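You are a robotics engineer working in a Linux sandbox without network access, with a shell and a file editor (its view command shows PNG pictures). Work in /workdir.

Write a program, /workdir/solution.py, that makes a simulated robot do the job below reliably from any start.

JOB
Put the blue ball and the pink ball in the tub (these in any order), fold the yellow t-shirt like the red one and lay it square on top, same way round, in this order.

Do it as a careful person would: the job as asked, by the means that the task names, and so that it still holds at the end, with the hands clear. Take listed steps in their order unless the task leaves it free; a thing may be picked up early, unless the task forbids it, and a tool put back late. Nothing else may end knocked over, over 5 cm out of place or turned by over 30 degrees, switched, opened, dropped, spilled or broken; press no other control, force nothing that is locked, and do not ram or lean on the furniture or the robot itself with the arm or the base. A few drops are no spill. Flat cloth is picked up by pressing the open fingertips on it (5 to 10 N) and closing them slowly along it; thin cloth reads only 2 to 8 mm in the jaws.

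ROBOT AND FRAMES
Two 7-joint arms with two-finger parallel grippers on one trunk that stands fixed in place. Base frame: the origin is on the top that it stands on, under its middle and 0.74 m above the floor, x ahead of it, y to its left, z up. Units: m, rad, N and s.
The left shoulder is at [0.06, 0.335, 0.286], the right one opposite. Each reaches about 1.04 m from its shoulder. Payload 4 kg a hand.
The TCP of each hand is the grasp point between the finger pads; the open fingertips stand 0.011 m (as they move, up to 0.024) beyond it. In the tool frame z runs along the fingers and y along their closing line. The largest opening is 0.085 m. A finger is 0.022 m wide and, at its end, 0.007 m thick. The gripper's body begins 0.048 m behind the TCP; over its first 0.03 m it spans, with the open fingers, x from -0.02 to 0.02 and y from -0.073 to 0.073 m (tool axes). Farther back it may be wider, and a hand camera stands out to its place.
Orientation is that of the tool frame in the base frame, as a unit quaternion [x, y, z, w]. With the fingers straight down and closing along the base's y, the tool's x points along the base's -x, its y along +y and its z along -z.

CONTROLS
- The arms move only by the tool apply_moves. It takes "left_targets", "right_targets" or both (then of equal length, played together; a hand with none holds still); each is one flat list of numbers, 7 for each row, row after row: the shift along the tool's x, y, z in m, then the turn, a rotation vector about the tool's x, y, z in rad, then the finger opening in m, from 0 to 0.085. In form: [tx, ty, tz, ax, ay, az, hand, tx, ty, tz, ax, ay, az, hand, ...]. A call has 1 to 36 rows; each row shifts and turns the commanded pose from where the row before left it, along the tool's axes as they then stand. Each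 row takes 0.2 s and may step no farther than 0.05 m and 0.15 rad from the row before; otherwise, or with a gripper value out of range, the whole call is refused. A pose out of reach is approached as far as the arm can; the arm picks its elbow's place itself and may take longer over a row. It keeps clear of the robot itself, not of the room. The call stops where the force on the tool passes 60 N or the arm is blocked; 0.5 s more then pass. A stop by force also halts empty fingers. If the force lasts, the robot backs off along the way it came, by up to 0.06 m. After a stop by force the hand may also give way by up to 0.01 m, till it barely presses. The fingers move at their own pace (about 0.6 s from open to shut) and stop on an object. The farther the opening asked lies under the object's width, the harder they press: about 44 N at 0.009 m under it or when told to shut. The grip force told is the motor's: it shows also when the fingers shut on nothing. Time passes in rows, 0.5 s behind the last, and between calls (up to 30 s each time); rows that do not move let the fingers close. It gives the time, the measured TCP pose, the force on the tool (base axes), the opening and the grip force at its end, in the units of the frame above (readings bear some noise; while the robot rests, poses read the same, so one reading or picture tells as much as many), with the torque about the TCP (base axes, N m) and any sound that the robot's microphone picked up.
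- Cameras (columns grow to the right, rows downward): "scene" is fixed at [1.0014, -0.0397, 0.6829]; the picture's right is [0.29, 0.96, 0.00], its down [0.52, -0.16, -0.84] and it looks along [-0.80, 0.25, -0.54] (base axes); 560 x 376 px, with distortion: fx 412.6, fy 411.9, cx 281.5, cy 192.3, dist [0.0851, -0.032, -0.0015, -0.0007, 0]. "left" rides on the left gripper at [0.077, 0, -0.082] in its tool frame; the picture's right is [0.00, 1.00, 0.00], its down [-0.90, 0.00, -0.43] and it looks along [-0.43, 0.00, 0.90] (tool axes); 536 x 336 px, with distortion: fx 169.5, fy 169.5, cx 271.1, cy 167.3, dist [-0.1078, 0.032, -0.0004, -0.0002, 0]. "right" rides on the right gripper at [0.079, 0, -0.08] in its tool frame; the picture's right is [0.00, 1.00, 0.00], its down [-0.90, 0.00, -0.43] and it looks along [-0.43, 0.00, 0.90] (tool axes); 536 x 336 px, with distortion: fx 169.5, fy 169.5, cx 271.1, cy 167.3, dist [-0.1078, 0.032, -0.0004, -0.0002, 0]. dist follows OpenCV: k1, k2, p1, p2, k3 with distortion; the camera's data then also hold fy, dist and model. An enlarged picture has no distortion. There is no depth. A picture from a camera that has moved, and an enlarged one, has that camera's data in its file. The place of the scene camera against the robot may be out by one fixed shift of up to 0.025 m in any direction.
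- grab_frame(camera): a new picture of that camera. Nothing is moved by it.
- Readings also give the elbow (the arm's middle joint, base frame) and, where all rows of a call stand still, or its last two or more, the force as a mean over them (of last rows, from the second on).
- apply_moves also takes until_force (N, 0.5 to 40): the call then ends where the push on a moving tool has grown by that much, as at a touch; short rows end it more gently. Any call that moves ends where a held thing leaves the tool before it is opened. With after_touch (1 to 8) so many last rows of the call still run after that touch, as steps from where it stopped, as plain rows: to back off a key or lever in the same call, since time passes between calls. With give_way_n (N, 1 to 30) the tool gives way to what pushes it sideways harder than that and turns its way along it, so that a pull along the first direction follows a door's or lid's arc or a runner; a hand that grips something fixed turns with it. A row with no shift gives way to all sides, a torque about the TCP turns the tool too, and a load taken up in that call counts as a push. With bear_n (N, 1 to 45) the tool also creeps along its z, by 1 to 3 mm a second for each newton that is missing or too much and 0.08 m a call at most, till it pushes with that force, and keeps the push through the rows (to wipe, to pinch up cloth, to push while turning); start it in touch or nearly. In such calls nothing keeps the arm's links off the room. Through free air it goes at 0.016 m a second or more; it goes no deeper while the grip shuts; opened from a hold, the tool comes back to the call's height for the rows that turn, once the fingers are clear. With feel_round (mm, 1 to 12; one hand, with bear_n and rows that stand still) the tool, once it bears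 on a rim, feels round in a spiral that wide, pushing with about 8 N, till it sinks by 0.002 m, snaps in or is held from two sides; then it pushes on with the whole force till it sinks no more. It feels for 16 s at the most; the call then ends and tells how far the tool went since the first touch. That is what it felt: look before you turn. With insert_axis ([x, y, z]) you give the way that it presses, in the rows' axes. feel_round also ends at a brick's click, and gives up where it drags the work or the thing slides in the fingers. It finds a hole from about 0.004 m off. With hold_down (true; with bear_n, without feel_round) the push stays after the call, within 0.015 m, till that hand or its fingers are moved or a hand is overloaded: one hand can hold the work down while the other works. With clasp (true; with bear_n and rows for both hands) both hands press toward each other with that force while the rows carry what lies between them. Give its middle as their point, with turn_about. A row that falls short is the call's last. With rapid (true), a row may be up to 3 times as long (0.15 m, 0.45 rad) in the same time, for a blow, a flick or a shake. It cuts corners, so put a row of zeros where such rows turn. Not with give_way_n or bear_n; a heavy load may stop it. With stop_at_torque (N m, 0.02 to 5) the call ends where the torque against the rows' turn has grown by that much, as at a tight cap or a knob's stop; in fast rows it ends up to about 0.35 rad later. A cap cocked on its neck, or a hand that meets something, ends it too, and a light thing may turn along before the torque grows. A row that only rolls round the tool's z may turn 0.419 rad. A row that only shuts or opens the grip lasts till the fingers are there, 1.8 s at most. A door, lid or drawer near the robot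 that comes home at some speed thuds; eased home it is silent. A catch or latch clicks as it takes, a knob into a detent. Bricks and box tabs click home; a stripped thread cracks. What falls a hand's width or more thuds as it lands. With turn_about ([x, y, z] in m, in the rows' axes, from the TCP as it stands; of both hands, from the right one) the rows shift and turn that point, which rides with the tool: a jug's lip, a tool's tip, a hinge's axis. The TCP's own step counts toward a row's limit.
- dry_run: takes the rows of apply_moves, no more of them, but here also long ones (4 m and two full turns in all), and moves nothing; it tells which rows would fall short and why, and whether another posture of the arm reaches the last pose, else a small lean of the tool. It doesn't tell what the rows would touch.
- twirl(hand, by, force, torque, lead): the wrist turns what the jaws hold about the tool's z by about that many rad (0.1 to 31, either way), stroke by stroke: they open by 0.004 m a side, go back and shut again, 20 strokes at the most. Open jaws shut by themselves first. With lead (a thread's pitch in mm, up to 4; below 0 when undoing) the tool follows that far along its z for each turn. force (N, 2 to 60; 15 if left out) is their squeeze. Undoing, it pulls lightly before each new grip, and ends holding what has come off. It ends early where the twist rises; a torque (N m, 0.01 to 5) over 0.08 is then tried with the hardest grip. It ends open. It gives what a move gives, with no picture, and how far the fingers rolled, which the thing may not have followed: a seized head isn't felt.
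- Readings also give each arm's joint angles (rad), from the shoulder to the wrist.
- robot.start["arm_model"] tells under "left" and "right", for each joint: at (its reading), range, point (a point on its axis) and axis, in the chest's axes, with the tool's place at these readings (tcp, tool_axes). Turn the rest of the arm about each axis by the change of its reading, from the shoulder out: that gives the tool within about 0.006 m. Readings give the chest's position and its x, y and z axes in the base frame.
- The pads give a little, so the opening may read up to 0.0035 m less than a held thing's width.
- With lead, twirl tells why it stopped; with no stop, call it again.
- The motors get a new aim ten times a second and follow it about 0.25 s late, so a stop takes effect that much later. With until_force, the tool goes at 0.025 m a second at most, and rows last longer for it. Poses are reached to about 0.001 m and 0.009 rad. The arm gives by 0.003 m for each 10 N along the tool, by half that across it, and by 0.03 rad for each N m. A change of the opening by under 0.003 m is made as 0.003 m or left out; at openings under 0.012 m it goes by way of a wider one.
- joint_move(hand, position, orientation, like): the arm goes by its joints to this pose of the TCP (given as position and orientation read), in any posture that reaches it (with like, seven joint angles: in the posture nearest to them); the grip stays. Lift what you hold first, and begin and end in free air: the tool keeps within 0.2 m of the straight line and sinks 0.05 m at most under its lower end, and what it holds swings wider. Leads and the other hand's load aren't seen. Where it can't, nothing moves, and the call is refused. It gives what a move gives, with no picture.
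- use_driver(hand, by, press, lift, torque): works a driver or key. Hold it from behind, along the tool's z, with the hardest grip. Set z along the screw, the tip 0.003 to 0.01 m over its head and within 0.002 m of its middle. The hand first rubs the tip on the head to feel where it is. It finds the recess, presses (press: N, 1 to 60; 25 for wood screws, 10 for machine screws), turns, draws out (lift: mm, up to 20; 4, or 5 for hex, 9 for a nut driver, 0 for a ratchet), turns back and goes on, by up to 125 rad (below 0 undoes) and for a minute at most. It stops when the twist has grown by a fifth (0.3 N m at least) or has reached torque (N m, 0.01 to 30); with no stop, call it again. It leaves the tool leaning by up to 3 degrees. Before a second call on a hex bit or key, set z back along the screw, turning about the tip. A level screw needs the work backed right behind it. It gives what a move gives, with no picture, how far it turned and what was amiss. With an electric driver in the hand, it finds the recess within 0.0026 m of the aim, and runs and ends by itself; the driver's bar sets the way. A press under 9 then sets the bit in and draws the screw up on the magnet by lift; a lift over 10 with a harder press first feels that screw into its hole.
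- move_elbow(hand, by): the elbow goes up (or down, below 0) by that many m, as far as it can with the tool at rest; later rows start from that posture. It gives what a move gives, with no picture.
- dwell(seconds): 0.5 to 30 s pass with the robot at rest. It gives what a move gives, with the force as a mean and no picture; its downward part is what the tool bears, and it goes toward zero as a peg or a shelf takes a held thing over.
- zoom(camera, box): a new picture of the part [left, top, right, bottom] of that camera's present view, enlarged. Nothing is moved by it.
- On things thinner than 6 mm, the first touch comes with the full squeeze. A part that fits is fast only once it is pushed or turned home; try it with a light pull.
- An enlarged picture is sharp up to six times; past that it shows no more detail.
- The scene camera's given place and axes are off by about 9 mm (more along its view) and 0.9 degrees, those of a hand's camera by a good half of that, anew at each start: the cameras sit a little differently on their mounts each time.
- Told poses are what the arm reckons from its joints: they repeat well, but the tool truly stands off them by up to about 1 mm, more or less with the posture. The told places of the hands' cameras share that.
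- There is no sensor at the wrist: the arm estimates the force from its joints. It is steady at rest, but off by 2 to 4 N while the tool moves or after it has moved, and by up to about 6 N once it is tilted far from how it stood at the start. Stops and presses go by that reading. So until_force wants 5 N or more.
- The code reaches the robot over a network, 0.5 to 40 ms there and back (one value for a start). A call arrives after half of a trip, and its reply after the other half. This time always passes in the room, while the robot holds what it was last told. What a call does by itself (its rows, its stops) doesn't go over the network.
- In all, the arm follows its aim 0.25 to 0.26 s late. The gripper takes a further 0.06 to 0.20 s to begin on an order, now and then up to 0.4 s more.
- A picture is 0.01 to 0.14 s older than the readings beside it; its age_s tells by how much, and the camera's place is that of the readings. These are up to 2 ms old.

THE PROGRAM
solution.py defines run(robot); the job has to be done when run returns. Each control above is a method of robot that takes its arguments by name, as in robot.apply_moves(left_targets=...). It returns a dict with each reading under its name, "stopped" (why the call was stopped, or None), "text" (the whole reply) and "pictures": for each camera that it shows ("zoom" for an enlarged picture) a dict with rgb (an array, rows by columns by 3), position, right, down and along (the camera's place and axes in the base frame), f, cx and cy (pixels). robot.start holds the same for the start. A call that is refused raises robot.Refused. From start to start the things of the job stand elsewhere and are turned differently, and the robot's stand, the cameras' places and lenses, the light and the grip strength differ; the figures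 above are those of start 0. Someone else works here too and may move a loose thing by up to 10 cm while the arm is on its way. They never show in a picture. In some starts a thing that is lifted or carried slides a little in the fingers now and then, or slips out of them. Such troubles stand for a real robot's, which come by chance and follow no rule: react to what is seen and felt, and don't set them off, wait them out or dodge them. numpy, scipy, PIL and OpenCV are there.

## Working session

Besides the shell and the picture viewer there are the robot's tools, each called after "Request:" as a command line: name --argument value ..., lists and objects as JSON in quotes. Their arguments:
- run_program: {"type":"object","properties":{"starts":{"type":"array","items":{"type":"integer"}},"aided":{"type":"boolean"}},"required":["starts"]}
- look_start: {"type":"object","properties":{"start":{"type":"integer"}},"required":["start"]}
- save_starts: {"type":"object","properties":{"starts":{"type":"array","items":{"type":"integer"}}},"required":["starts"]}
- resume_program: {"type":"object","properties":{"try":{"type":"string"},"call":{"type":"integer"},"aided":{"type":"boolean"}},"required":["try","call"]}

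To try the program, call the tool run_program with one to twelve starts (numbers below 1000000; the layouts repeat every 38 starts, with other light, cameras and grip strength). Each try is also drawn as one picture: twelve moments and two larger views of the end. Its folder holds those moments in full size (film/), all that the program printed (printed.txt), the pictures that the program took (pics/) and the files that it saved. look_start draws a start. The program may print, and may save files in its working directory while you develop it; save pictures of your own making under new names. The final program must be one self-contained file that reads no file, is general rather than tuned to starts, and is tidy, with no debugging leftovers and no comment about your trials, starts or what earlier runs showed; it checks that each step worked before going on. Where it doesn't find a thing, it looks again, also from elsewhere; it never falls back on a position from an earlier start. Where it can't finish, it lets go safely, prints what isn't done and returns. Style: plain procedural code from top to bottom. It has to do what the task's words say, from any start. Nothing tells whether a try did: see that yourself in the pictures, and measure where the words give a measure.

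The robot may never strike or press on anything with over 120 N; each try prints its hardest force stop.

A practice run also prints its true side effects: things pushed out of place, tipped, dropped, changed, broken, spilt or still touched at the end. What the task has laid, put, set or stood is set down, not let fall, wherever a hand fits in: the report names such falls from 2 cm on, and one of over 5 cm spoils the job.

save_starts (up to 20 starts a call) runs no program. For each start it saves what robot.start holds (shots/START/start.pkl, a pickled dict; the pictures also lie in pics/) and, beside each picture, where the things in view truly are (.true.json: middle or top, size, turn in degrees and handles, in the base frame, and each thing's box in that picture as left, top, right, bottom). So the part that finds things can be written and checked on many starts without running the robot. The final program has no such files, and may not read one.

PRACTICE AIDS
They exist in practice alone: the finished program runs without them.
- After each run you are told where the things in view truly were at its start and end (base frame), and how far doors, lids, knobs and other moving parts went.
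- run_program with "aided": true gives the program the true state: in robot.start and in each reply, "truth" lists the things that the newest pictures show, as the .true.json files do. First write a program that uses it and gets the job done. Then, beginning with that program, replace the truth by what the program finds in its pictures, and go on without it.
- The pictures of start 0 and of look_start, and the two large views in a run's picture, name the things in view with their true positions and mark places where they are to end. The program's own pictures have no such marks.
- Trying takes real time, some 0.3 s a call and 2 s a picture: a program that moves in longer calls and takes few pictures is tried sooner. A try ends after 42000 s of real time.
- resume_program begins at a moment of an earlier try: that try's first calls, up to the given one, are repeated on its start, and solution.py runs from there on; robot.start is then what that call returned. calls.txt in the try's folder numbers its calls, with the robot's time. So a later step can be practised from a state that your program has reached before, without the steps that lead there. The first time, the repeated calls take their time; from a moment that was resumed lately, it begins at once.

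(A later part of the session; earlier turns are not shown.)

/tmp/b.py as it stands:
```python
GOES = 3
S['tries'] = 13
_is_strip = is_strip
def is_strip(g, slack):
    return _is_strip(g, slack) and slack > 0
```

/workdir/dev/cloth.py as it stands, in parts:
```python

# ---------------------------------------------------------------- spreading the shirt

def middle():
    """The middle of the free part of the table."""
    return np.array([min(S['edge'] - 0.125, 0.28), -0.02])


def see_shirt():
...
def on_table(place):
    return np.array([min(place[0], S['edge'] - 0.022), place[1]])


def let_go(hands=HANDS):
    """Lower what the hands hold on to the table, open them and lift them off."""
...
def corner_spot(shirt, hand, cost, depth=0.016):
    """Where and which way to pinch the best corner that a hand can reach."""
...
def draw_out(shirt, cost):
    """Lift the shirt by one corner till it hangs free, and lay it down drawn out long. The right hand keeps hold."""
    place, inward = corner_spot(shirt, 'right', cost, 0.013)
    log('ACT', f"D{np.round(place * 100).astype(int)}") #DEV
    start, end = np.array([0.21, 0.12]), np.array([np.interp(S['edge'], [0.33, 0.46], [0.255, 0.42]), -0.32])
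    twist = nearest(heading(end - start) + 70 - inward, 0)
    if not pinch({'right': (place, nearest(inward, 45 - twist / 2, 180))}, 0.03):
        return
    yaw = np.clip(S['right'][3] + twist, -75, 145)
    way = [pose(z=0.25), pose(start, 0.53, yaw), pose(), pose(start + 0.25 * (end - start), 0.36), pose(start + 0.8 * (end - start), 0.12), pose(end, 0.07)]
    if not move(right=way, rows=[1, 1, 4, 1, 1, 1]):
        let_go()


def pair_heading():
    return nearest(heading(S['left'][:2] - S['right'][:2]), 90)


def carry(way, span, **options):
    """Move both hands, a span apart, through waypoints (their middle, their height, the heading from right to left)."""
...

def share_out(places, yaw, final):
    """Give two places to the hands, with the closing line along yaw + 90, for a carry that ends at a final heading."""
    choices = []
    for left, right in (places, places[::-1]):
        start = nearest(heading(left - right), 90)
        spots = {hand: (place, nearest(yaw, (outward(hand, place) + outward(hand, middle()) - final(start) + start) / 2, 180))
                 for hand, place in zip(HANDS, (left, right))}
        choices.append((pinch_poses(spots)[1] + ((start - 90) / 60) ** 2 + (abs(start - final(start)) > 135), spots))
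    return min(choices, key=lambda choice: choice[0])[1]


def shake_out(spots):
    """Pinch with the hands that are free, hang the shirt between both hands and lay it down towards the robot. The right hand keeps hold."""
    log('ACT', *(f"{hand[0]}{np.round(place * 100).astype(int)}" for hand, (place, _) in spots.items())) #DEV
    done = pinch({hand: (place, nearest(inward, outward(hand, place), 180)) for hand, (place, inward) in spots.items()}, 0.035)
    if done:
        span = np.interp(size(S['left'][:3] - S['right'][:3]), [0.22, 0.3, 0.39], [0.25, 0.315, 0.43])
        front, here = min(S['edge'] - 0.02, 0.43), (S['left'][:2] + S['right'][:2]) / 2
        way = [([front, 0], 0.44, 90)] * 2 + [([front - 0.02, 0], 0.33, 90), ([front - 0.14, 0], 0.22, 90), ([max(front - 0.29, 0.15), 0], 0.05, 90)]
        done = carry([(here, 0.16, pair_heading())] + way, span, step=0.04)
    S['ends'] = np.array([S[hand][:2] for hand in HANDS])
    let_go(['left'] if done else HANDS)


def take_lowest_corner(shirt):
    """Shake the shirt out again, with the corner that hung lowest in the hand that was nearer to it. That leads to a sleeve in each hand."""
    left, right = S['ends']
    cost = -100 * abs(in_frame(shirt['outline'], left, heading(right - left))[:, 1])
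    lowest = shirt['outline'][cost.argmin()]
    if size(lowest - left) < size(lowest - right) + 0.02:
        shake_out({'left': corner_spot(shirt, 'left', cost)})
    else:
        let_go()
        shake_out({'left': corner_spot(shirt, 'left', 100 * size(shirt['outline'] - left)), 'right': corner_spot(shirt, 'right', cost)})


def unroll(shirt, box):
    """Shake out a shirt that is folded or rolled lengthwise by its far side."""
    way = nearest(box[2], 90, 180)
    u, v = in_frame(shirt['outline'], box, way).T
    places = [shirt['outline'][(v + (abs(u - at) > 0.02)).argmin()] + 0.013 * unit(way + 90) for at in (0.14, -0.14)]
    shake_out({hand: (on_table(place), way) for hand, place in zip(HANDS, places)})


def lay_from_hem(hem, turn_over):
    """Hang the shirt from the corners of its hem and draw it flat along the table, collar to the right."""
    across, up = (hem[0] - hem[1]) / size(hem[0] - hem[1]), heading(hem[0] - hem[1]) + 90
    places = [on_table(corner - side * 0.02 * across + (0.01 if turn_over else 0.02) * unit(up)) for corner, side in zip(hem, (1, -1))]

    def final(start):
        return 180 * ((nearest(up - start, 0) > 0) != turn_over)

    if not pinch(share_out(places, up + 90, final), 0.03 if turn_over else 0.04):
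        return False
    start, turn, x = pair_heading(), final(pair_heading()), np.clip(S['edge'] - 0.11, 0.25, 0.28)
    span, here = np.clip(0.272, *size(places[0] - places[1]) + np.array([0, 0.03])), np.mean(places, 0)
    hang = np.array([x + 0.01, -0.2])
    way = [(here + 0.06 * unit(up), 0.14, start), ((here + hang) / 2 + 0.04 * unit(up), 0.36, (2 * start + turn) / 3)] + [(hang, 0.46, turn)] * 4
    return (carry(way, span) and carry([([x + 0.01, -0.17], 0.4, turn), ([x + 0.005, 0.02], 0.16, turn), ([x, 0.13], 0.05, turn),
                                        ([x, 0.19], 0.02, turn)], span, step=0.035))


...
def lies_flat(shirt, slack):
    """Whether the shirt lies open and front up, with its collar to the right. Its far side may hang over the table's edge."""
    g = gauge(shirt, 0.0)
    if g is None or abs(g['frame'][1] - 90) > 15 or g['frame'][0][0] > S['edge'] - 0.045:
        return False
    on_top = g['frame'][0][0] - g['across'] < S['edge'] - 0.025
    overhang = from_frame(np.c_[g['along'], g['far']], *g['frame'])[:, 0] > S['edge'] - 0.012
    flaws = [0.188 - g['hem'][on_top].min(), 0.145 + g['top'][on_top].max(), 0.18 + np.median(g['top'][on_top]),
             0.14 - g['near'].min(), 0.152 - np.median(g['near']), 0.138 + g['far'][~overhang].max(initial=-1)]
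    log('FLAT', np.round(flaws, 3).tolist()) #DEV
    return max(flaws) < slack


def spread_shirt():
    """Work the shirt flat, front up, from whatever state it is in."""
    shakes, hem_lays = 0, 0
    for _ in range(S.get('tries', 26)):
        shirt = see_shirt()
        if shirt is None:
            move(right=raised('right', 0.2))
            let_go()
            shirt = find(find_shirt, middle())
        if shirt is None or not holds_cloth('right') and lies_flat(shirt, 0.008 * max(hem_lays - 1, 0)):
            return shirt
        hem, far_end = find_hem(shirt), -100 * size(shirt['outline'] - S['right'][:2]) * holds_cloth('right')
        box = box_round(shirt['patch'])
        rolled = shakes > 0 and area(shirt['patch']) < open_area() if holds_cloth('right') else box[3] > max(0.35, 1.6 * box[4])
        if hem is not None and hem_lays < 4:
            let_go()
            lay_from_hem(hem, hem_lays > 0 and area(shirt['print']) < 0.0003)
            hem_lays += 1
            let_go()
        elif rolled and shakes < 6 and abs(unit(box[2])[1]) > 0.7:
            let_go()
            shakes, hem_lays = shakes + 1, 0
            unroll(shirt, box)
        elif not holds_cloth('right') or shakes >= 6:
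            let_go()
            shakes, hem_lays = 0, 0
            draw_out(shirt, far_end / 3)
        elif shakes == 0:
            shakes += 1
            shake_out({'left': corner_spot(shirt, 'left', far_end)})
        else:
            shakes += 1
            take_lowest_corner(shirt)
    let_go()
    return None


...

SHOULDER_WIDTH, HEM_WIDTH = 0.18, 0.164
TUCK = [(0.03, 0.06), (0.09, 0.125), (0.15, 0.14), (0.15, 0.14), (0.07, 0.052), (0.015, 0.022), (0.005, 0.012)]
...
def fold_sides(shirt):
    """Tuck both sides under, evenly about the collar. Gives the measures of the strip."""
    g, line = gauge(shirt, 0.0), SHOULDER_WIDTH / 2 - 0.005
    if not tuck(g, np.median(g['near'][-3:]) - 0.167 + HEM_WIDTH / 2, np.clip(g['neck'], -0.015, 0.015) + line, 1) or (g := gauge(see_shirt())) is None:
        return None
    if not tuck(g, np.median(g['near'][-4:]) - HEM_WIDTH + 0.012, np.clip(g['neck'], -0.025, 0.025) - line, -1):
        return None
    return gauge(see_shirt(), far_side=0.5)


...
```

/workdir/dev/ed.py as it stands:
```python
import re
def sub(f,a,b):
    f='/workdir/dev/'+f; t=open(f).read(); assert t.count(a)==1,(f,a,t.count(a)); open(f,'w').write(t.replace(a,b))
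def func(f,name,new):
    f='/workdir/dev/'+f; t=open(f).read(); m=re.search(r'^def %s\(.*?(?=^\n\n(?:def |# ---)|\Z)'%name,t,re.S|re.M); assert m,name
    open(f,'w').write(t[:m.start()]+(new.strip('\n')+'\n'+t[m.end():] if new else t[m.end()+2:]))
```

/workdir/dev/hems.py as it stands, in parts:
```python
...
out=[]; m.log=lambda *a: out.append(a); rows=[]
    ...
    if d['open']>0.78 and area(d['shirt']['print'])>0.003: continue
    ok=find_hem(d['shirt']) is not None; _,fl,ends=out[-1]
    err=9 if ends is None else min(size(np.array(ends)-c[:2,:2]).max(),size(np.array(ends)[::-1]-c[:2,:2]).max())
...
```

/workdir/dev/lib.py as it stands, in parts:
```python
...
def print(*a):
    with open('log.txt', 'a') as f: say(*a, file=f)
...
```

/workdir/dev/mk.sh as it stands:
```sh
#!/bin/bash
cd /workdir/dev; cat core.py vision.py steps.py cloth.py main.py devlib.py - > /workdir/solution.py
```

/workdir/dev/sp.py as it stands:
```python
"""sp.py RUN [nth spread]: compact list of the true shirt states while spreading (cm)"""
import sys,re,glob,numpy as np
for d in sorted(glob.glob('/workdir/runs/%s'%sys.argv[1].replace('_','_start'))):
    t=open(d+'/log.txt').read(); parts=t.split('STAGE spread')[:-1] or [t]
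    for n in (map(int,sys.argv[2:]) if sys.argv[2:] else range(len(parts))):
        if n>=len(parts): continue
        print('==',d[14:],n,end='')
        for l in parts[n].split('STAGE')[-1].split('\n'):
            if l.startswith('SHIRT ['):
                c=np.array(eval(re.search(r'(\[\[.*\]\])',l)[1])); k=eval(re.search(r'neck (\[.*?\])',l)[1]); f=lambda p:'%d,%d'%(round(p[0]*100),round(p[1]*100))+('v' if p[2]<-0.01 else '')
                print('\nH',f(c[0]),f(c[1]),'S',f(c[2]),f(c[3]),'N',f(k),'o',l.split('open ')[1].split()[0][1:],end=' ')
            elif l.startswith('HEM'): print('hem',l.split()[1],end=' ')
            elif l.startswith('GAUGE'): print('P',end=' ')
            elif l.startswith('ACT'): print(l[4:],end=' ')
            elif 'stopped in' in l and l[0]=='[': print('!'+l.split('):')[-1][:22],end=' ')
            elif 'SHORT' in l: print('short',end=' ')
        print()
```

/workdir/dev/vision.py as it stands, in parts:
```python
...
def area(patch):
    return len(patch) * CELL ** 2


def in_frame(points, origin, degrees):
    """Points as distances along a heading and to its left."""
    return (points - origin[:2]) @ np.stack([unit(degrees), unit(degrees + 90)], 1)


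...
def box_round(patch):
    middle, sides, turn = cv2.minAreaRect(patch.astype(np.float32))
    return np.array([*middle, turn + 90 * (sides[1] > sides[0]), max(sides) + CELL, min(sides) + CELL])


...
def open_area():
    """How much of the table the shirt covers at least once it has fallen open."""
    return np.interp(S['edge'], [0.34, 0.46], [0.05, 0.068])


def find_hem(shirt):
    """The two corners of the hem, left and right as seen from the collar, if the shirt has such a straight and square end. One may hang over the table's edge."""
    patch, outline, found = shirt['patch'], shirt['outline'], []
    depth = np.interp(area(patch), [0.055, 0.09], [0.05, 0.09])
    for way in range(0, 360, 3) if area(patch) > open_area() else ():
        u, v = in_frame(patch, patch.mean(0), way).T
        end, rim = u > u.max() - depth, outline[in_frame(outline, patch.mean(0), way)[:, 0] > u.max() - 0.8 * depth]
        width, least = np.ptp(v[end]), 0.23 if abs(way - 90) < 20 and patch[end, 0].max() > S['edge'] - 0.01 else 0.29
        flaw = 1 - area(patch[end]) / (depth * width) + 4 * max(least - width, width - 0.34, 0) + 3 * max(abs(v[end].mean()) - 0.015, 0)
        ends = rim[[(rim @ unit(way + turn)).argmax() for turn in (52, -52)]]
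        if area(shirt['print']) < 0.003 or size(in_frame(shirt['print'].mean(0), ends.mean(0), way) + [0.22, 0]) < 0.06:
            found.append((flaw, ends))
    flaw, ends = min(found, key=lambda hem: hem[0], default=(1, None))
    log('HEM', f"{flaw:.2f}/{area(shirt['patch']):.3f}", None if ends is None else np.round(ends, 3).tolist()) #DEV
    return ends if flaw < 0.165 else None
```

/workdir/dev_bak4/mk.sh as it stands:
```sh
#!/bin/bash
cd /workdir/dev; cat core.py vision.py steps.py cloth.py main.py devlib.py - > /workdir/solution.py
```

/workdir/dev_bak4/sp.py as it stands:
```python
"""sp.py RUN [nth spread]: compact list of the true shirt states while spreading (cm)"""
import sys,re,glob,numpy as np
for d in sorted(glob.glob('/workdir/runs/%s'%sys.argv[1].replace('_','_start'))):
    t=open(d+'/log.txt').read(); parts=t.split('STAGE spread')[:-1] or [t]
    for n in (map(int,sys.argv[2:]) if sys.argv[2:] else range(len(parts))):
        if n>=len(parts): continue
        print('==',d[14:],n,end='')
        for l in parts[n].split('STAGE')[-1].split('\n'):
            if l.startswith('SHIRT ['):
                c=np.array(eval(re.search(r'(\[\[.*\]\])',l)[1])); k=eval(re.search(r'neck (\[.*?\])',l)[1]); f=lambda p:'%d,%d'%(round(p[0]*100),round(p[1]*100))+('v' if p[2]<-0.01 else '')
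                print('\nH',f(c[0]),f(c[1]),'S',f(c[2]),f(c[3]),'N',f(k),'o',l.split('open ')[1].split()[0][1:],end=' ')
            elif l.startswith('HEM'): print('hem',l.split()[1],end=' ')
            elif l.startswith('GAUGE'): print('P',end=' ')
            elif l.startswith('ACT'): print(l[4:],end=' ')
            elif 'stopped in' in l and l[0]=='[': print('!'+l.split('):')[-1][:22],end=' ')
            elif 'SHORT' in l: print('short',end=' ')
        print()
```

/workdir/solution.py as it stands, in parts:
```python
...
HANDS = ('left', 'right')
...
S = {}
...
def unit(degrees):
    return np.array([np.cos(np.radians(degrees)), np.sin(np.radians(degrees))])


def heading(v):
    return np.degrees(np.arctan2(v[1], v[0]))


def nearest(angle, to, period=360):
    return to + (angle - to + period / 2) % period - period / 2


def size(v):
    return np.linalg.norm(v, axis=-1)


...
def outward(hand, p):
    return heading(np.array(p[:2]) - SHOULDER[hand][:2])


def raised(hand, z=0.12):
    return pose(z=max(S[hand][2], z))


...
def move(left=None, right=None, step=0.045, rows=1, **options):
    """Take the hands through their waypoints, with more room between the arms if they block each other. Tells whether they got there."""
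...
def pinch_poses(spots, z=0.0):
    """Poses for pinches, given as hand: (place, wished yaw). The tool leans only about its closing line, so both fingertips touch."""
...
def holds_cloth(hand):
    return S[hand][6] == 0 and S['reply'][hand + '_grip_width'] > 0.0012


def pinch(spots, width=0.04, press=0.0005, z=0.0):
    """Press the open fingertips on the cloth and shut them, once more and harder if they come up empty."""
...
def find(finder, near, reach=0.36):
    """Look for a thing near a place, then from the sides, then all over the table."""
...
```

View /workdir/view/a.png

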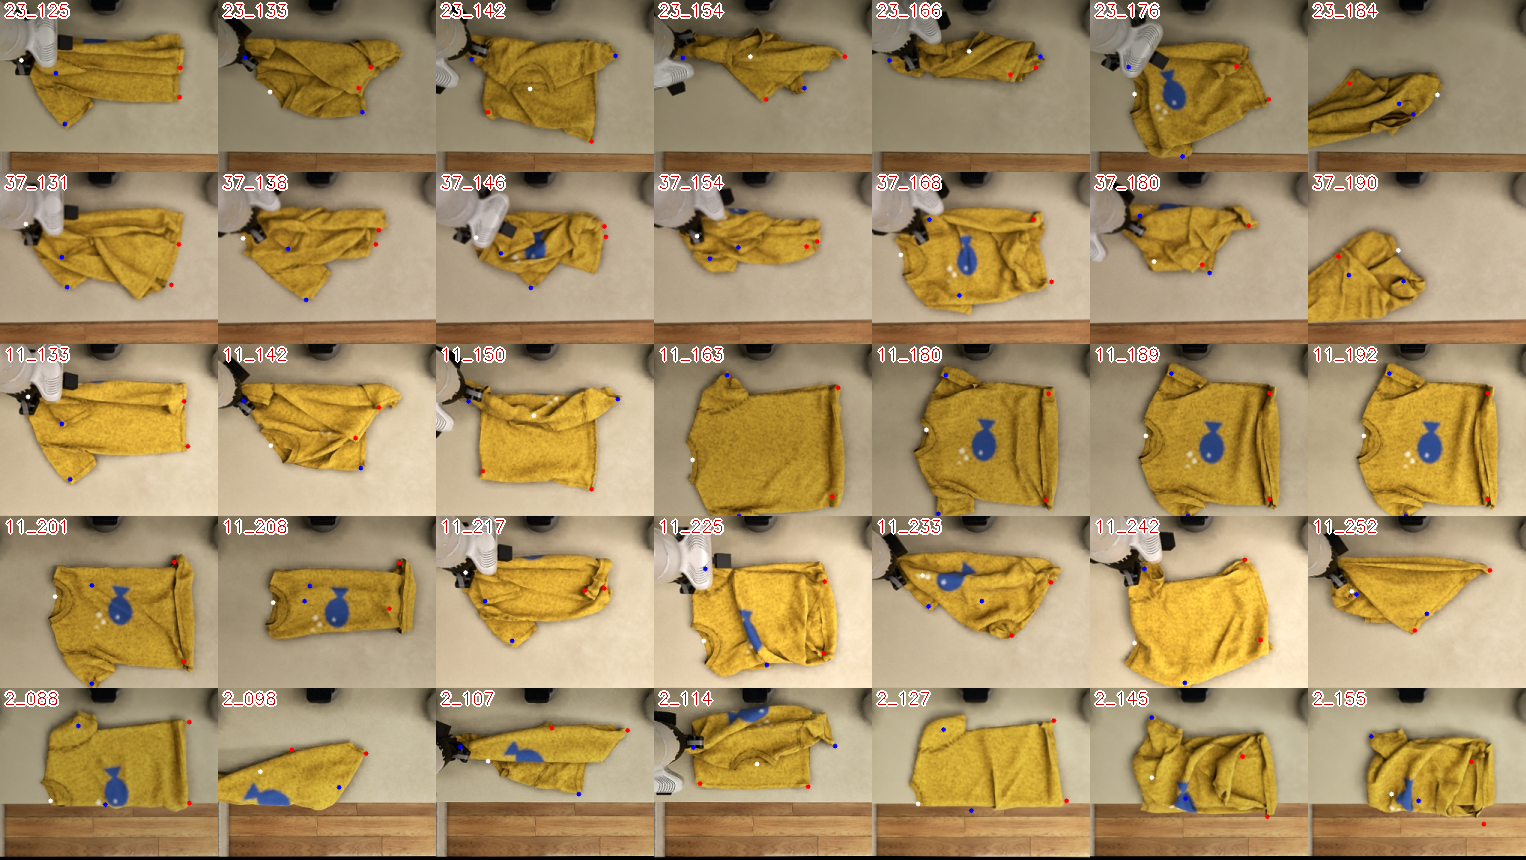

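```bash
cd /workdir/dev; python - <<'E'
from ed import *
func('cloth.py','take_lowest_corner','')
sub('cloth.py',"    S['ends'] = np.array([S[hand][:2] for hand in HANDS])\n","")
func('cloth.py','unroll','''
def unroll(shirt, box):
    """Shake out a shirt that is folded or rolled lengthwise by one of its long sides, so that a sleeve drops out."""
    way, choices = nearest(box[2], 90, 180), []
    u, v = in_frame(shirt['outline'], box, way).T
    for side in (1, -1) if box[0] > 0.235 else (-1,):
        places = [on_table(shirt['outline'][(side * v - (abs(u - at) > 0.02)).argmax()] - side * 0.013 * unit(way + 90)) for at in (0.14, -0.14)]
        choices.append({hand: (place, nearest(way, outward(hand, place), 180)) for hand, place in zip(HANDS, places)})
    let_go()
    shake_out(min(choices, key=lambda spots: max(pinch_poses(spots)[1], 15)))
''')
sub('cloth.py','''    place, inward = corner_spot(shirt, 'right', cost, 0.013)
''','''    let_go()
    place, inward = corner_spot(shirt, 'right', cost, 0.013)
''')
func('cloth.py','lay_from_hem','''
def lay_from_hem(hem):
    """Hang the shirt from the corners of its hem and draw it flat along the table, collar to the right and the same side up."""
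    across, up = (hem[0] - hem[1]) / size(hem[0] - hem[1]), heading(hem[0] - hem[1]) + 90
    places = [on_table(corner - side * 0.02 * across + 0.02 * unit(up)) for corner, side in zip(hem, (1, -1))]
    let_go()
    spots, turn = share_out(places, up)
    if pinch(spots):
        start, x = pair_heading(), np.clip(S['edge'] - 0.11, 0.25, 0.28)
        span, here, hang = np.clip(0.272, *size(places[0] - places[1]) + np.array([0, 0.03])), np.mean(places, 0), np.array([x + 0.01, -0.2])
        way = [(here + 0.06 * unit(up), 0.14, start), ((here + hang) / 2 + 0.04 * unit(up), 0.36, (2 * start + turn) / 3)] + [(hang, 0.46, turn)] * 4
        if carry(way, span):
            carry([([x + 0.01, -0.17], 0.4, turn), ([x + 0.005, 0.02], 0.16, turn), ([x, 0.13], 0.05, turn), ([x, 0.19], 0.02, turn)], span, step=0.035)
    let_go()
''')
func('cloth.py','share_out','''
def share_out(places, up):
    """Give two places on the hem to the hands. Also gives the heading between the hands that will bring the collar to the right."""
    choices = []
    for left, right in (places, places[::-1]):
        start = nearest(heading(left - right), 90)
        final = 180 * (nearest(up - start, 0) > 0)
        spots = {hand: (place, nearest(up + 90, (outward(hand, place) + outward(hand, middle()) - final + start) / 2, 180))
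                 for hand, place in zip(HANDS, (left, right))}
        choices.append((pinch_poses(spots)[1] + ((start - 90) / 60) ** 2 + (abs(start - final) > 135), spots, final))
    return min(choices, key=lambda choice: choice[0])[1:]
''')
func('cloth.py','spread_shirt','''
def spread_shirt():
    """Work the shirt flat, front up. Held by a sleeve, its farthest corner is one of the hem. Hung between these two, the other sleeve hangs
    lowest. Hung between both sleeves, it shows its hem. If it then comes to lie face down, all that is done again from the other sleeve."""
    last, lays = None, 0
    for _ in range(S.get('tries', 32)):
        shirt = see_shirt()
        if shirt is None:
            move(right=raised('right', 0.2))
            let_go()
            shirt = find(find_shirt, middle())
        if shirt is None or last == 'lay' and lies_flat(shirt, 0.008 * (lays - 1)):
            return shirt
        outline, box, held = shirt['outline'], box_round(shirt['patch']), holds_cloth('right')
        hem = find_hem(shirt, 0.25 if last in ('second shake', 'lay') else 0.16)
        rolled = last == 'shake' and area(shirt['patch']) < 0.9 * open_area() if held else last != 'lay' and box[3] > max(0.35, 1.6 * box[4])
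        if hem is not None and (last != 'lay' or lays < 3 and area(shirt['print']) > 0.001):
            last, lays = 'lay', lays + 1 if last == 'lay' else 1
            lay_from_hem(hem)
        elif rolled and abs(unit(box[2])[1]) > 0.7:
            last = 'unroll'
            unroll(shirt, box)
        elif held and last == 'draw':
            last = 'shake'
            shake_out({'left': corner_spot(shirt, 'left', -100 * size(outline - S['right'][:2]))})
        elif held and last == 'shake' and outline[outline[:, 0].argmax(), 1] > -0.01:
            last = 'second shake'
            shake_out({'left': corner_spot(shirt, 'left', -100 * outline[:, 0])})
        else:
            draw_out(shirt, -100 * outline @ SLEEVE_SIDE.get(last, [0, 0]))
            last = 'draw'
    let_go()
    return None
''')
sub('cloth.py','''spreading the shirt

''','''spreading the shirt
# Which way a sleeve is likely to lie after each kind of move.

SLEEVE_SIDE = {'lay': [-1, -0.3], 'unroll': [1, -0.15], 'shake': [1, 0], 'second shake': [0, 1]}


''')
sub('vision.py',"def find_hem(shirt):","def find_hem(shirt, slack):")
sub('vision.py',"flaw < 0.165","flaw < slack")
sub('hems.py',"find_hem(d['shirt'])","find_hem(d['shirt'],0.16)")
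sub('cloth.py',"> S['edge'] - 0.045:","> S['edge'] - 0.025:")
E
./mk.sh < /tmp/b.py; cd ..; grep -E "^(GAUGE|FLAT)" runs/056_start2/log.txt | head -3; grep -h -E "^(GAUGE|STRIP|FLAT|STAGE (spread|strip))" runs/056_start{7,37,11,13,23}/log.txt | grep -B1 -A4 "STAGE spread True 1" | cut -c1-200 | sed -E 's/hem.*near/near/' | grep -v STAGE;  grep PACK runs/056_start13/log.txt; python - <<'E'
import sys,pickle; sys.path.insert(0,'.')
import solution as m
from solution import *
m.log=print; d=pickle.load(open('data/056_2_088.pkl','rb')); S['edge']=d['edge']; print(lies_flat(d['shirt'],0),d['corners'],d['neck'])
E
```

```text
GAUGE [0.279 0.028] 98 neck 99 hem 0 182 188 190 191 194 198 | top 0 0 151 178 188 184 176 | near 163 164 163 163 163 163 | far 46 48 52 60 62 70 |
FLAT [-0.005, -0.034, -0.01, -0.02, -0.011, -0.862]
GAUGE [0.258 0.023] 89 neck -7 near 162 163 163 164 163 162 | far 116 113 117 122 121 129 |
GAUGE [0.257 0.007] 82 neck 3 near 101 84 84 85 86 87 | far 132 124 118 112 105 101 |
GAUGE [0.262 0.005] 84 neck -2 near 108 90 89 89 85 79 | far 87 83 79 76 74 74 |
STRIP [-0.014, -0.015, -0.007, -0.012, -0.003, -0.017, -0.04]
--
FLAT [-0.028, -0.039, -0.012, -0.017, -0.011, -0.862]
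GAUGE [0.278 0.019] 86 neck -19 near 161 163 162 161 157 170 | far 151 152 153 152 148 143 |
GAUGE [0.272 0.016] 88 neck 1 near 84 82 82 80 84 82 | far 159 158 158 160 152 146 |
GAUGE [0.28  0.013] 87 neck -9 near 83 81 78 77 75 74 | far 92 85 78 78 79 79 |
STRIP [-0.007, -0.012, -0.028, -0.017, -0.012, -0.023, -0.041]
--
FLAT [-0.023, -0.04, -0.013, -0.019, -0.01, -0.019]
GAUGE [ 0.277 -0.002] 89 neck -5 near 163 163 163 164 162 162 | far 165 165 163 160 158 156 |
GAUGE [ 0.253 -0.004] 89 neck -1 near 83 82 81 81 82 85 | far 211 206 165 162 156 153 |
GAUGE [ 0.271 -0.007] 90 neck -6 near 95 91 89 87 84 84 | far 91 85 81 77 78 80 |
STRIP [-0.016, -0.022, -0.016, -0.017, -0.008, -0.034, -0.039]
--
FLAT [-0.024, -0.036, -0.009, -0.023, -0.012, -0.018]
GAUGE [ 0.284 -0.004] 91 neck -1 near 164 164 161 161 163 164 | far 164 162 161 159 155 156 |
GAUGE [ 0.262 -0.007] 94 neck 4 near 82 78 75 75 77 80 | far 201 202 158 158 156 153 |
GAUGE [ 0.274 -0.009] 94 neck 3 near 75 72 70 68 68 69 | far 88 85 83 82 80 82 |
STRIP [0.002, -0.009, -0.039, -0.015, -0.007, -0.02, -0.034]
--
FLAT [-0.02, -0.04, -0.013, -0.018, -0.01, -0.862]
GAUGE [0.288 0.002] 92 neck -8 near 162 163 164 164 163 158 | far 138 141 145 148 149 147 |
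GAUGE [0.266 0.004] 97 neck -2 near 78 79 78 78 79 77 | far 148 155 162 165 160 155 |
GAUGE [0.28  0.005] 96 neck -5 near 80 80 78 76 76 72 | far 87 85 83 79 79 79 |
STRIP [-0.006, -0.011, -0.035, -0.016, -0.015, -0.026, -0.038]
PACK tips -96 -63 -106 41 | shoulders -71 -72 -84 67 | fold 110 108 108 100 106 | far -91 -89 -85 -83 -81 -79 -75 -73 -77 | near 87 89 89 89 89 89 87 85 85 | [-0.003  0.006] True
GAUGE [0.279 0.028] 98 neck 99 hem 0 182 188 190 191 194 198 | top 0 0 151 178 188 184 176 | near 163 164 163 163 163 163 | far 46 48 52 60 62 70 |
FLAT [-0.002, -0.031, -0.001, -0.023, -0.011, -0.862]
True [[ 0.317  0.224 -0.07 ]
 [ 0.101  0.224  0.012]
 [ 0.111 -0.071  0.008]
 [ 0.321  0.001 -0.203]] [0.311, -0.146, 0.002]
```

```bash
cd /workdir/dev; python - <<'E'
from ed import *
sub('cloth.py',"0.18, 0.164","0.184, 0.168")
sub('cloth.py',"np.clip(g['neck'], -0.015, 0.015) + line","np.interp(g['neck'], [-0.015, 0.015, 0.03, 0.04], [-0.015, 0.015, 0.015, -0.01]) + line")
E
sed -i 's/and slack > 0/and (slack > 0 or S["edge"] < 0.35)/; s/= 13/= 16/' /tmp/b.py; ./mk.sh < /tmp/b.py
```

```text
(no output)
```

Request:
run_program --starts '[2,7,37,11,10,23]' --aided true

```text
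start 2: the program ran to its end; ended at 268 s after 125 calls; force stops 0; side effects: ld tee on the floor; picture: runs/057_start2/film.png
truly, at the start (base frame, m): blue ball middle [0.22, 0.53, 0.024], turned -43.0 degrees; tub top [0.24, 0.667, 0.004], turned 100.0 degrees; pink ball middle [0.259, 0.34, 0.024], turned 57.0 degrees; yellow t-shirt middle [0.182, -0.089, 0.029], its own corners (two of the hem, then the upper outer ends) [[0.255, -0.069, 0.002], [0.225, -0.057, 0.001], [0.125, -0.115, 0.001], [0.273, -0.033, 0.002]], the middle of its top edge [0.246, -0.117, 0.036], 23% lying open; tub middle [0.24, 0.667, 0.015], turned 100.0 degrees
truly, at the end (base frame, m): blue ball middle [0.239, 0.652, 0.029], turned 10.0 degrees; tub top [0.24, 0.668, 0.004], turned 100.0 degrees; pink ball middle [0.234, 0.704, 0.028], turned 145.0 degrees; yellow t-shirt middle [0.308, 0.082, -0.721], its own corners (two of the hem, then the upper outer ends) [[0.265, 0.189, -0.737], [0.259, 0.302, -0.734], [0.254, 0.044, -0.732], [0.265, -0.046, -0.739]], the middle of its top edge [0.335, -0.085, -0.712], 28% lying open; tub middle [0.24, 0.668, 0.015], turned 100.0 degrees
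balls True 56; edge 0.322 56; spread False 267; Not done: the yellow t-shirt does not lie neatly folded on the pile

start 7: the program ran to its end; ended at 639 s after 263 calls; force stops 0; side effects: none; picture: runs/057_start7/film.png
truly, at the start (base frame, m): blue ball middle [0.229, 0.247, 0.024], turned -165.0 degrees; tub top [0.286, 0.567, 0.004], turned 95.0 degrees; pink ball middle [0.25, 0.338, 0.024], turned -127.0 degrees; yellow t-shirt middle [0.189, -0.156, 0.029], its own corners (two of the hem, then the upper outer ends) [[0.258, -0.123, 0.002], [0.227, -0.117, 0.001], [0.138, -0.191, 0.001], [0.269, -0.084, 0.002]], the middle of its top edge [0.257, -0.172, 0.036], 23% lying open; tub middle [0.286, 0.567, 0.015], turned 95.0 degrees
truly, at the end (base frame, m): blue ball middle [0.283, 0.525, 0.028], turned -160.0 degrees; tub top [0.288, 0.565, 0.004], turned 94.0 degrees; pink ball middle [0.297, 0.578, 0.029], turned -29.0 degrees; yellow t-shirt middle [0.095, 0.584, 0.054], its own corners (two of the hem, then the upper outer ends) [[0.003, 0.595, 0.052], [0.023, 0.637, 0.05], [0.057, 0.585, 0.05], [0.074, 0.612, 0.053]], the middle of its top edge [-0.016, 0.587, 0.044], 28% lying open; folded red t-shirt middle [0.077, 0.581, 0.031], turned 80.0 degrees; folded green t-shirt middle [0.068, 0.584, 0.01], turned 76.0 degrees; tub middle [0.288, 0.565, 0.015], turned 94.0 degrees
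balls True 60; edge 0.37200000000000005 60; spread True 168; strip False 240; spread True 367; strip True 410; room True 422; bring True 487; page True 514; neat True 538; back True 630;

start 37: the program ran to its end; ended at 1474 s after 555 calls; force stops 1, the hardest at 73 N; side effects: none; picture: runs/057_start37/film.png
truly, at the start (base frame, m): blue ball middle [0.299, 0.131, 0.024], turned 138.0 degrees; tub top [0.237, 0.48, 0.004], turned 96.0 degrees; pink ball middle [0.295, 0.259, 0.024], turned -48.0 degrees; yellow t-shirt middle [0.259, -0.233, 0.029], its own corners (two of the hem, then the upper outer ends) [[0.334, -0.245, 0.002], [0.312, -0.222, 0.001], [0.197, -0.232, 0.001], [0.365, -0.22, 0.002]], the middle of its top edge [0.306, -0.285, 0.036], 22% lying open; tub middle [0.237, 0.48, 0.015], turned 96.0 degrees
truly, at the end (base frame, m): blue ball middle [0.238, 0.432, 0.028], turned 126.0 degrees; tub top [0.243, 0.474, 0.004], turned 97.0 degrees; pink ball middle [0.235, 0.486, 0.029], turned 70.0 degrees; yellow t-shirt middle [0.296, 0.229, 0.009], its own corners (two of the hem, then the upper outer ends) [[0.37, 0.442, 0.002], [0.294, 0.413, 0.001], [0.225, 0.124, 0.001], [0.267, 0.133, 0.012]], the middle of its top edge [0.263, 0.045, 0.002], 47% lying open; folded red t-shirt middle [0.036, 0.521, 0.031], turned 91.0 degrees; tub middle [0.243, 0.474, 0.015], turned 97.0 degrees; folded green t-shirt middle [0.027, 0.52, 0.01], turned 95.0 degrees
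balls True 60; edge 0.42 60; spread True 441; strip False 520; spread True 641; strip True 688; room True 700; bring True 781; page True 810; square False 834; square True 862; neat False 872; spread True 1225; strip True 1274; room True 1289; bring True 1326; page False 1349; neat False 1349; back True 1462; Not done: the yellow t-shirt does not lie neatly folded on the pile

start 11: the program ran to its end; ended at 598 s after 238 calls; force stops 0; side effects: none; picture: runs/057_start11/film.png
truly, at the start (base frame, m): blue ball middle [0.404, 0.588, 0.024], turned 148.0 degrees; tub top [0.346, 0.729, 0.004], turned 76.0 degrees; pink ball middle [0.256, 0.378, 0.024], turned -97.0 degrees; yellow t-shirt middle [0.206, 0.005, 0.029], its own corners (two of the hem, then the upper outer ends) [[0.281, 0.015, 0.002], [0.254, 0.03, 0.001], [0.147, -0.013, 0.001], [0.304, 0.049, 0.002]], the middle of its top edge [0.266, -0.032, 0.036], 23% lying open; tub middle [0.346, 0.729, 0.015], turned 76.0 degrees; folded red t-shirt middle [0.12, 0.671, 0.031], turned 81.0 degrees; folded green t-shirt middle [0.11, 0.674, 0.01], turned 78.0 degrees
truly, at the end (base frame, m): blue ball middle [0.349, 0.74, 0.029], turned -142.0 degrees; tub top [0.345, 0.728, 0.004], turned 75.0 degrees; pink ball middle [0.334, 0.692, 0.029], turned 8.0 degrees; yellow t-shirt middle [0.113, 0.662, 0.055], its own corners (two of the hem, then the upper outer ends) [[0.039, 0.614, 0.048], [0.022, 0.682, 0.047], [0.07, 0.706, 0.051], [0.085, 0.672, 0.057]], the middle of its top edge [0.0, 0.644, 0.044], 27% lying open; folded red t-shirt middle [0.114, 0.659, 0.031], turned 97.0 degrees; folded green t-shirt middle [0.104, 0.642, 0.01], turned 95.0 degrees
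balls True 49; edge 0.47600000000000003 49; spread True 138; strip False 217; spread True 313; strip True 356; room True 368; bring True 439; page True 464; square True 490; neat True 500; back True 592;

start 10: the program ran to its end; ended at 439 s after 164 calls; force stops 0; side effects: none; picture: runs/057_start10/film.png
truly, at the start (base frame, m): blue ball middle [0.249, 0.528, 0.024], turned 107.0 degrees; tub top [0.23, 0.675, 0.004], turned 95.0 degrees; pink ball middle [0.253, 0.26, 0.024], turned -145.0 degrees; yellow t-shirt middle [0.119, -0.13, 0.029], its own corners (two of the hem, then the upper outer ends) [[0.19, -0.105, 0.002], [0.16, -0.095, 0.001], [0.065, -0.161, 0.001], [0.206, -0.067, 0.002]], the middle of its top edge [0.186, -0.153, 0.036], 23% lying open; tub middle [0.23, 0.675, 0.015], turned 95.0 degrees
truly, at the end (base frame, m): blue ball middle [0.239, 0.667, 0.029], turned 176.0 degrees; tub top [0.229, 0.676, 0.004], turned 95.0 degrees; pink ball middle [0.227, 0.714, 0.028], turned -69.0 degrees; yellow t-shirt middle [0.189, -0.019, 0.014], its own corners (two of the hem, then the upper outer ends) [[0.126, 0.144, 0.01], [0.142, 0.176, 0.002], [0.313, -0.029, 0.001], [0.136, -0.17, 0.02]], the middle of its top edge [0.165, -0.173, 0.006], 39% lying open
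balls True 58; edge 0.324 58; spread False 438; Not done: the yellow t-shirt does not lie neatly folded on the pile

start 23: the program ran to its end; ended at 600 s after 238 calls; force stops 0; side effects: none; picture: runs/057_start23/film.png
truly, at the start (base frame, m): blue ball middle [0.336, 0.443, 0.024], turned -92.0 degrees; tub top [0.335, 0.566, 0.004], turned 72.0 degrees; pink ball middle [0.314, 0.245, 0.024], turned 93.0 degrees; yellow t-shirt middle [0.223, -0.103, 0.029], its own corners (two of the hem, then the upper outer ends) [[0.295, -0.126, 0.002], [0.277, -0.1, 0.001], [0.162, -0.093, 0.001], [0.33, -0.106, 0.002]], the middle of its top edge [0.262, -0.161, 0.036], 22% lying open; tub middle [0.335, 0.566, 0.015], turned 72.0 degrees
truly, at the end (base frame, m): blue ball middle [0.342, 0.573, 0.029], turned -102.0 degrees; tub top [0.331, 0.564, 0.004], turned 70.0 degrees; pink ball middle [0.325, 0.524, 0.028], turned 155.0 degrees; yellow t-shirt middle [0.088, 0.541, 0.056], its own corners (two of the hem, then the upper outer ends) [[-0.007, 0.483, 0.043], [0.002, 0.539, 0.053], [0.052, 0.565, 0.059], [0.056, 0.556, 0.067]], the middle of its top edge [-0.018, 0.537, 0.041], 27% lying open; folded red t-shirt middle [0.097, 0.533, 0.031], turned 96.0 degrees; folded green t-shirt middle [0.086, 0.526, 0.01], turned 94.0 degrees; tub middle [0.331, 0.564, 0.015], turned 70.0 degrees
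balls True 51; edge 0.42 51; spread True 161; strip False 242; spread True 342; strip True 387; room True 401; bring True 463; page True 488; neat True 498; back True 590;
```

```bash
cd /workdir; python dev/collect.py 057 >/dev/null; python dev/pack.py 057 7; python dev/sp.py '057_*' | sed -E 's/ S .* o / o /; s/hem //' | tr '\n' '|' | sed 's/==/\n==/g'
```

```text
11 centre [5,9,55] corners [[-80,-36,48],[-89,29,48],[-36,51,51],[-22,25,58]] neck [-111,17,43]
11 centre [-2,2,55] corners [[-80,-36,48],[-89,32,47],[-38,51,51],[-27,17,57]] neck [-113,-3,43]
11 centre [-1,3,55] corners [[-80,-36,48],[-89,34,47],[-38,52,51],[-27,16,57]] neck [-115,-1,44]
23 centre [-7,9,56] corners [[-108,-41,43],[-93,14,54],[-42,35,59],[-38,27,67]] neck [-114,15,42]
23 centre [-8,9,56] corners [[-109,-39,43],[-94,16,53],[-41,37,59],[-38,27,67]] neck [-114,16,41]
37 centre [4,7,55] corners [[-75,-23,51],[-81,-9,52],[-30,-27,50],[-39,31,54]] neck [-115,33,40]
37 centre [-19,-41,52] corners [[-93,-67,51],[-98,-52,51],[-47,-70,50],[-67,-21,54]] neck [-126,-46,17]
37 centre [-23,-45,51] corners [[-96,-69,50],[-100,-52,51],[-49,-74,50],[-72,-24,54]] neck [-128,-46,13]
37 centre [255,-296,9] corners [[333,-85,2],[256,-112,1],[182,-400,1],[224,-392,12]] neck [219,-480,2]
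7 centre [18,6,54] corners [[-76,0,51],[-63,45,50],[-21,1,50],[-8,30,53]] neck [-92,-10,44]
7 centre [17,6,54] corners [[-75,1,52],[-63,46,50],[-20,0,50],[-8,30,53]] neck [-93,-10,44]

== 057_start10 0|H 19,-10 16,-10 o .23 1.00/0.032 D[  2 -12] |H 19,1 20,-12 o .29 1.00/0.047 l[20  0] |H 14,19 9,-4 o .41 0.25/0.058 l[30  8] |H 21,5 11,-16 o .31 1.00/0.038 D[13 17] |H 19,-5 21,0 o .31 1.00/0.041 l[19 -2] |H 12,11 11,19 o .46 0.39/0.066 D[ 30 -12] |H 31,7 29,1 o .37 0.43/0.058 l[30  7] |H 16,21 20,11 o .3 1.00/0.042 l[22 10] r[ 19 -17] |H 20,13 17,15 o .31 1.00/0.036 D[ 20 -15] |H 26,-9 31,-18 o .27 1.00/0.043 l[22 -3] |H 17,11 18,-1 o .25 1.00/0.034 l[19 12] r[ 20 -12] |H 20,12 24,-13 o .28 1.00/0.033 D[ 24 -13] |H 15,-11 25,-32 o .42 0.34/0.065 l[30  6] |H 17,-6 14,-21 o .34 1.00/0.049 l[22 20] |H 20,-4 14,-22 o .33 1.00/0.048 D[15 21] |H 22,-3 29,-1v o .34 1.00/0.049 l[30 -2] |
== 057_start11 0|H 28,2 25,3 o .23 1.00/0.034 D[31  4] |H 38,-6 33,4 o .36 1.00/0.056 l[21  1] |H 43,-15 41,13 o .71 0.05/0.104 |H 41,21 13,21 o .88 P |
== 057_start11 1|H 26,23 25,23 o .47 0.57/0.072 l[19 15] r[ 20 -14] |H 32,22 15,20 o .6 0.28/0.089 D[39 -9] |H 29,-13 38,7 o .34 1.00/0.051 l[25  7] |H 41,-16 42,13 o .68 0.05/0.101 |H 42,22 13,22 o .91 P |
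== 057_start2 0|H 26,-7 22,-6 o .23 1.00/0.032 D[27 -5] |H 27,-1 29,12 o .36 0.43/0.053 l[29 10] |H 11,5 15,23 o .39 0.27/0.054 l[27 10] |H 27,-15 26,14 o .45 0.09/0.063 |H 33,22v 10,21 o .65 P 0.10/0.090 |H 34,21v 16,19 o .55 P 0.19/0.076 |H 26,19v 26,30v o .28 |H 26,19v 26,30v o .28 |H 26,19v 26,30v o .28 |
== 057_start23 0|H 30,-13 28,-10 o .22 1.00/0.033 D[ 33 -12] |H 29,-2 28,11 o .38 1.00/0.062 l[29 10] |H 21,4 15,24 o .54 0.21/0.079 l[37 10] |H 38,-14 37,14 o .62 0.07/0.093 |H 41,22 13,20 o .88 P |
== 057_start23 1|H 27,23 25,21 o .5 0.50/0.076 l[19 13] r[ 17 -15] |H 24,21 13,20 o .53 0.16/0.073 D[37 -3] |H 36,-2 18,-2 o .36 1.00/0.055 l[33  7] |H 37,-15 35,15 o .62 0.04/0.092 |H 42,22 12,22 o .83 P |
== 057_start37 0|H 33,-24 31,-22 o .22 1.00/0.034 D[ 37 -24] |H 28,-5 36,9 o .44 0.33/0.063 l[35  7] |H 30,4 18,23 o .54 0.17/0.073 l[32 11] |H 35,-14 34,16 o .57 0.09/0.079 |H 43,21 16,22 o .79 P 0.12/0.119 |H 44,19 17,20 o .7 P 0.17/0.105 |H 42,-2v 43,18v o .75 P 0.30/0.109 D[13 -3] |H 26,-1 33,7 o .38 1.00/0.057 l[32  5] |H 31,10 14,20 o .45 1.00/0.060 l[32  6] |H 16,20 29,18 o .52 0.38/0.065 D[15 18] |H 36,-32 26,-16 o .31 1.00/0.047 l[23  4] |H 14,-22 22,-6 o .58 0.21/0.080 D[ 39 -12] |H 23,-10 22,10 o .47 0.42/0.068 l[23  8] |H 22,4 14,22 o .53 0.18/0.071 l[37  9] |H 37,-15 34,15 o .59 0.10/0.081 |H 43,22 12,22 o .85 P |
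== 057_start37 1|H 29,24 28,24 o .47 0.59/0.071 l[21 18] r[ 19 -11] |H 26,22 12,19 o .5 0.31/0.064 D[36 -7] |H 30,-5 26,3 o .43 0.33/0.063 l[33  9] |H 39,-17 37,13 o .66 0.07/0.090 |H 44,21 13,22 o .84 P |
== 057_start37 2|H 30,4 28,2 o .4 1.00/0.061 l[23  3] r[ 19 -25] |H 26,21 16,16 o .61 0.23/0.076 D[40 -7] |H 30,-6 27,-1 o .35 1.00/0.054 l[25  3] |H 25,0 13,15 o .39 1.00/0.050 l[24  8] r[ 20 -17] |H 23,-10 27,17 o .36 1.00/0.039 D[ 25 -11] |H 38,-32 28,-9 o .29 1.00/0.041 l[24  2] |H 16,-20 28,-8 o .35 1.00/0.046 l[21 17] r[ 27 -11] |H 28,-19 17,-13 o .38 1.00/0.043 D[ 26 -18] |H 34,-32 23,-9 o .33 1.00/0.047 l[28  7] |H 13,-21 20,-2 o .43 1.00/0.056 D[ 35 -10] |H 26,-11 20,7 o .41 1.00/0.059 l[21  6] |H 19,2 15,23 o .53 0.20/0.071 l[37  9] |H 39,-15 36,16 o .6 0.06/0.083 |H 44,20 12,21 o .84 P |
== 057_start7 0|H 26,-12 23,-12 o .23 1.00/0.034 D[ 26 -10] |H 33,-32 16,-12 o .3 1.00/0.051 l[30  0] |H 18,-18 16,0 o .26 1.00/0.038 l[23 12] r[ 21 -13] |H 29,-13 24,16 o .45 0.16/0.064 |H 38,22v 12,21 o .71 P |
== 057_start7 1|H 36,27 20,23 o .56 0.18/0.077 l[18 14] r[ 23 -11] |H 26,19 16,17 o .44 0.38/0.056 D[33 -2] |H 32,-10 15,5 o .34 0.43/0.056 l[15  3] |H 24,-2 16,21 o .46 0.21/0.065 l[30  9] |H 30,-19 30,11 o .42 0.08/0.063 |H 38,23v 10,23 o .82 P |
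```

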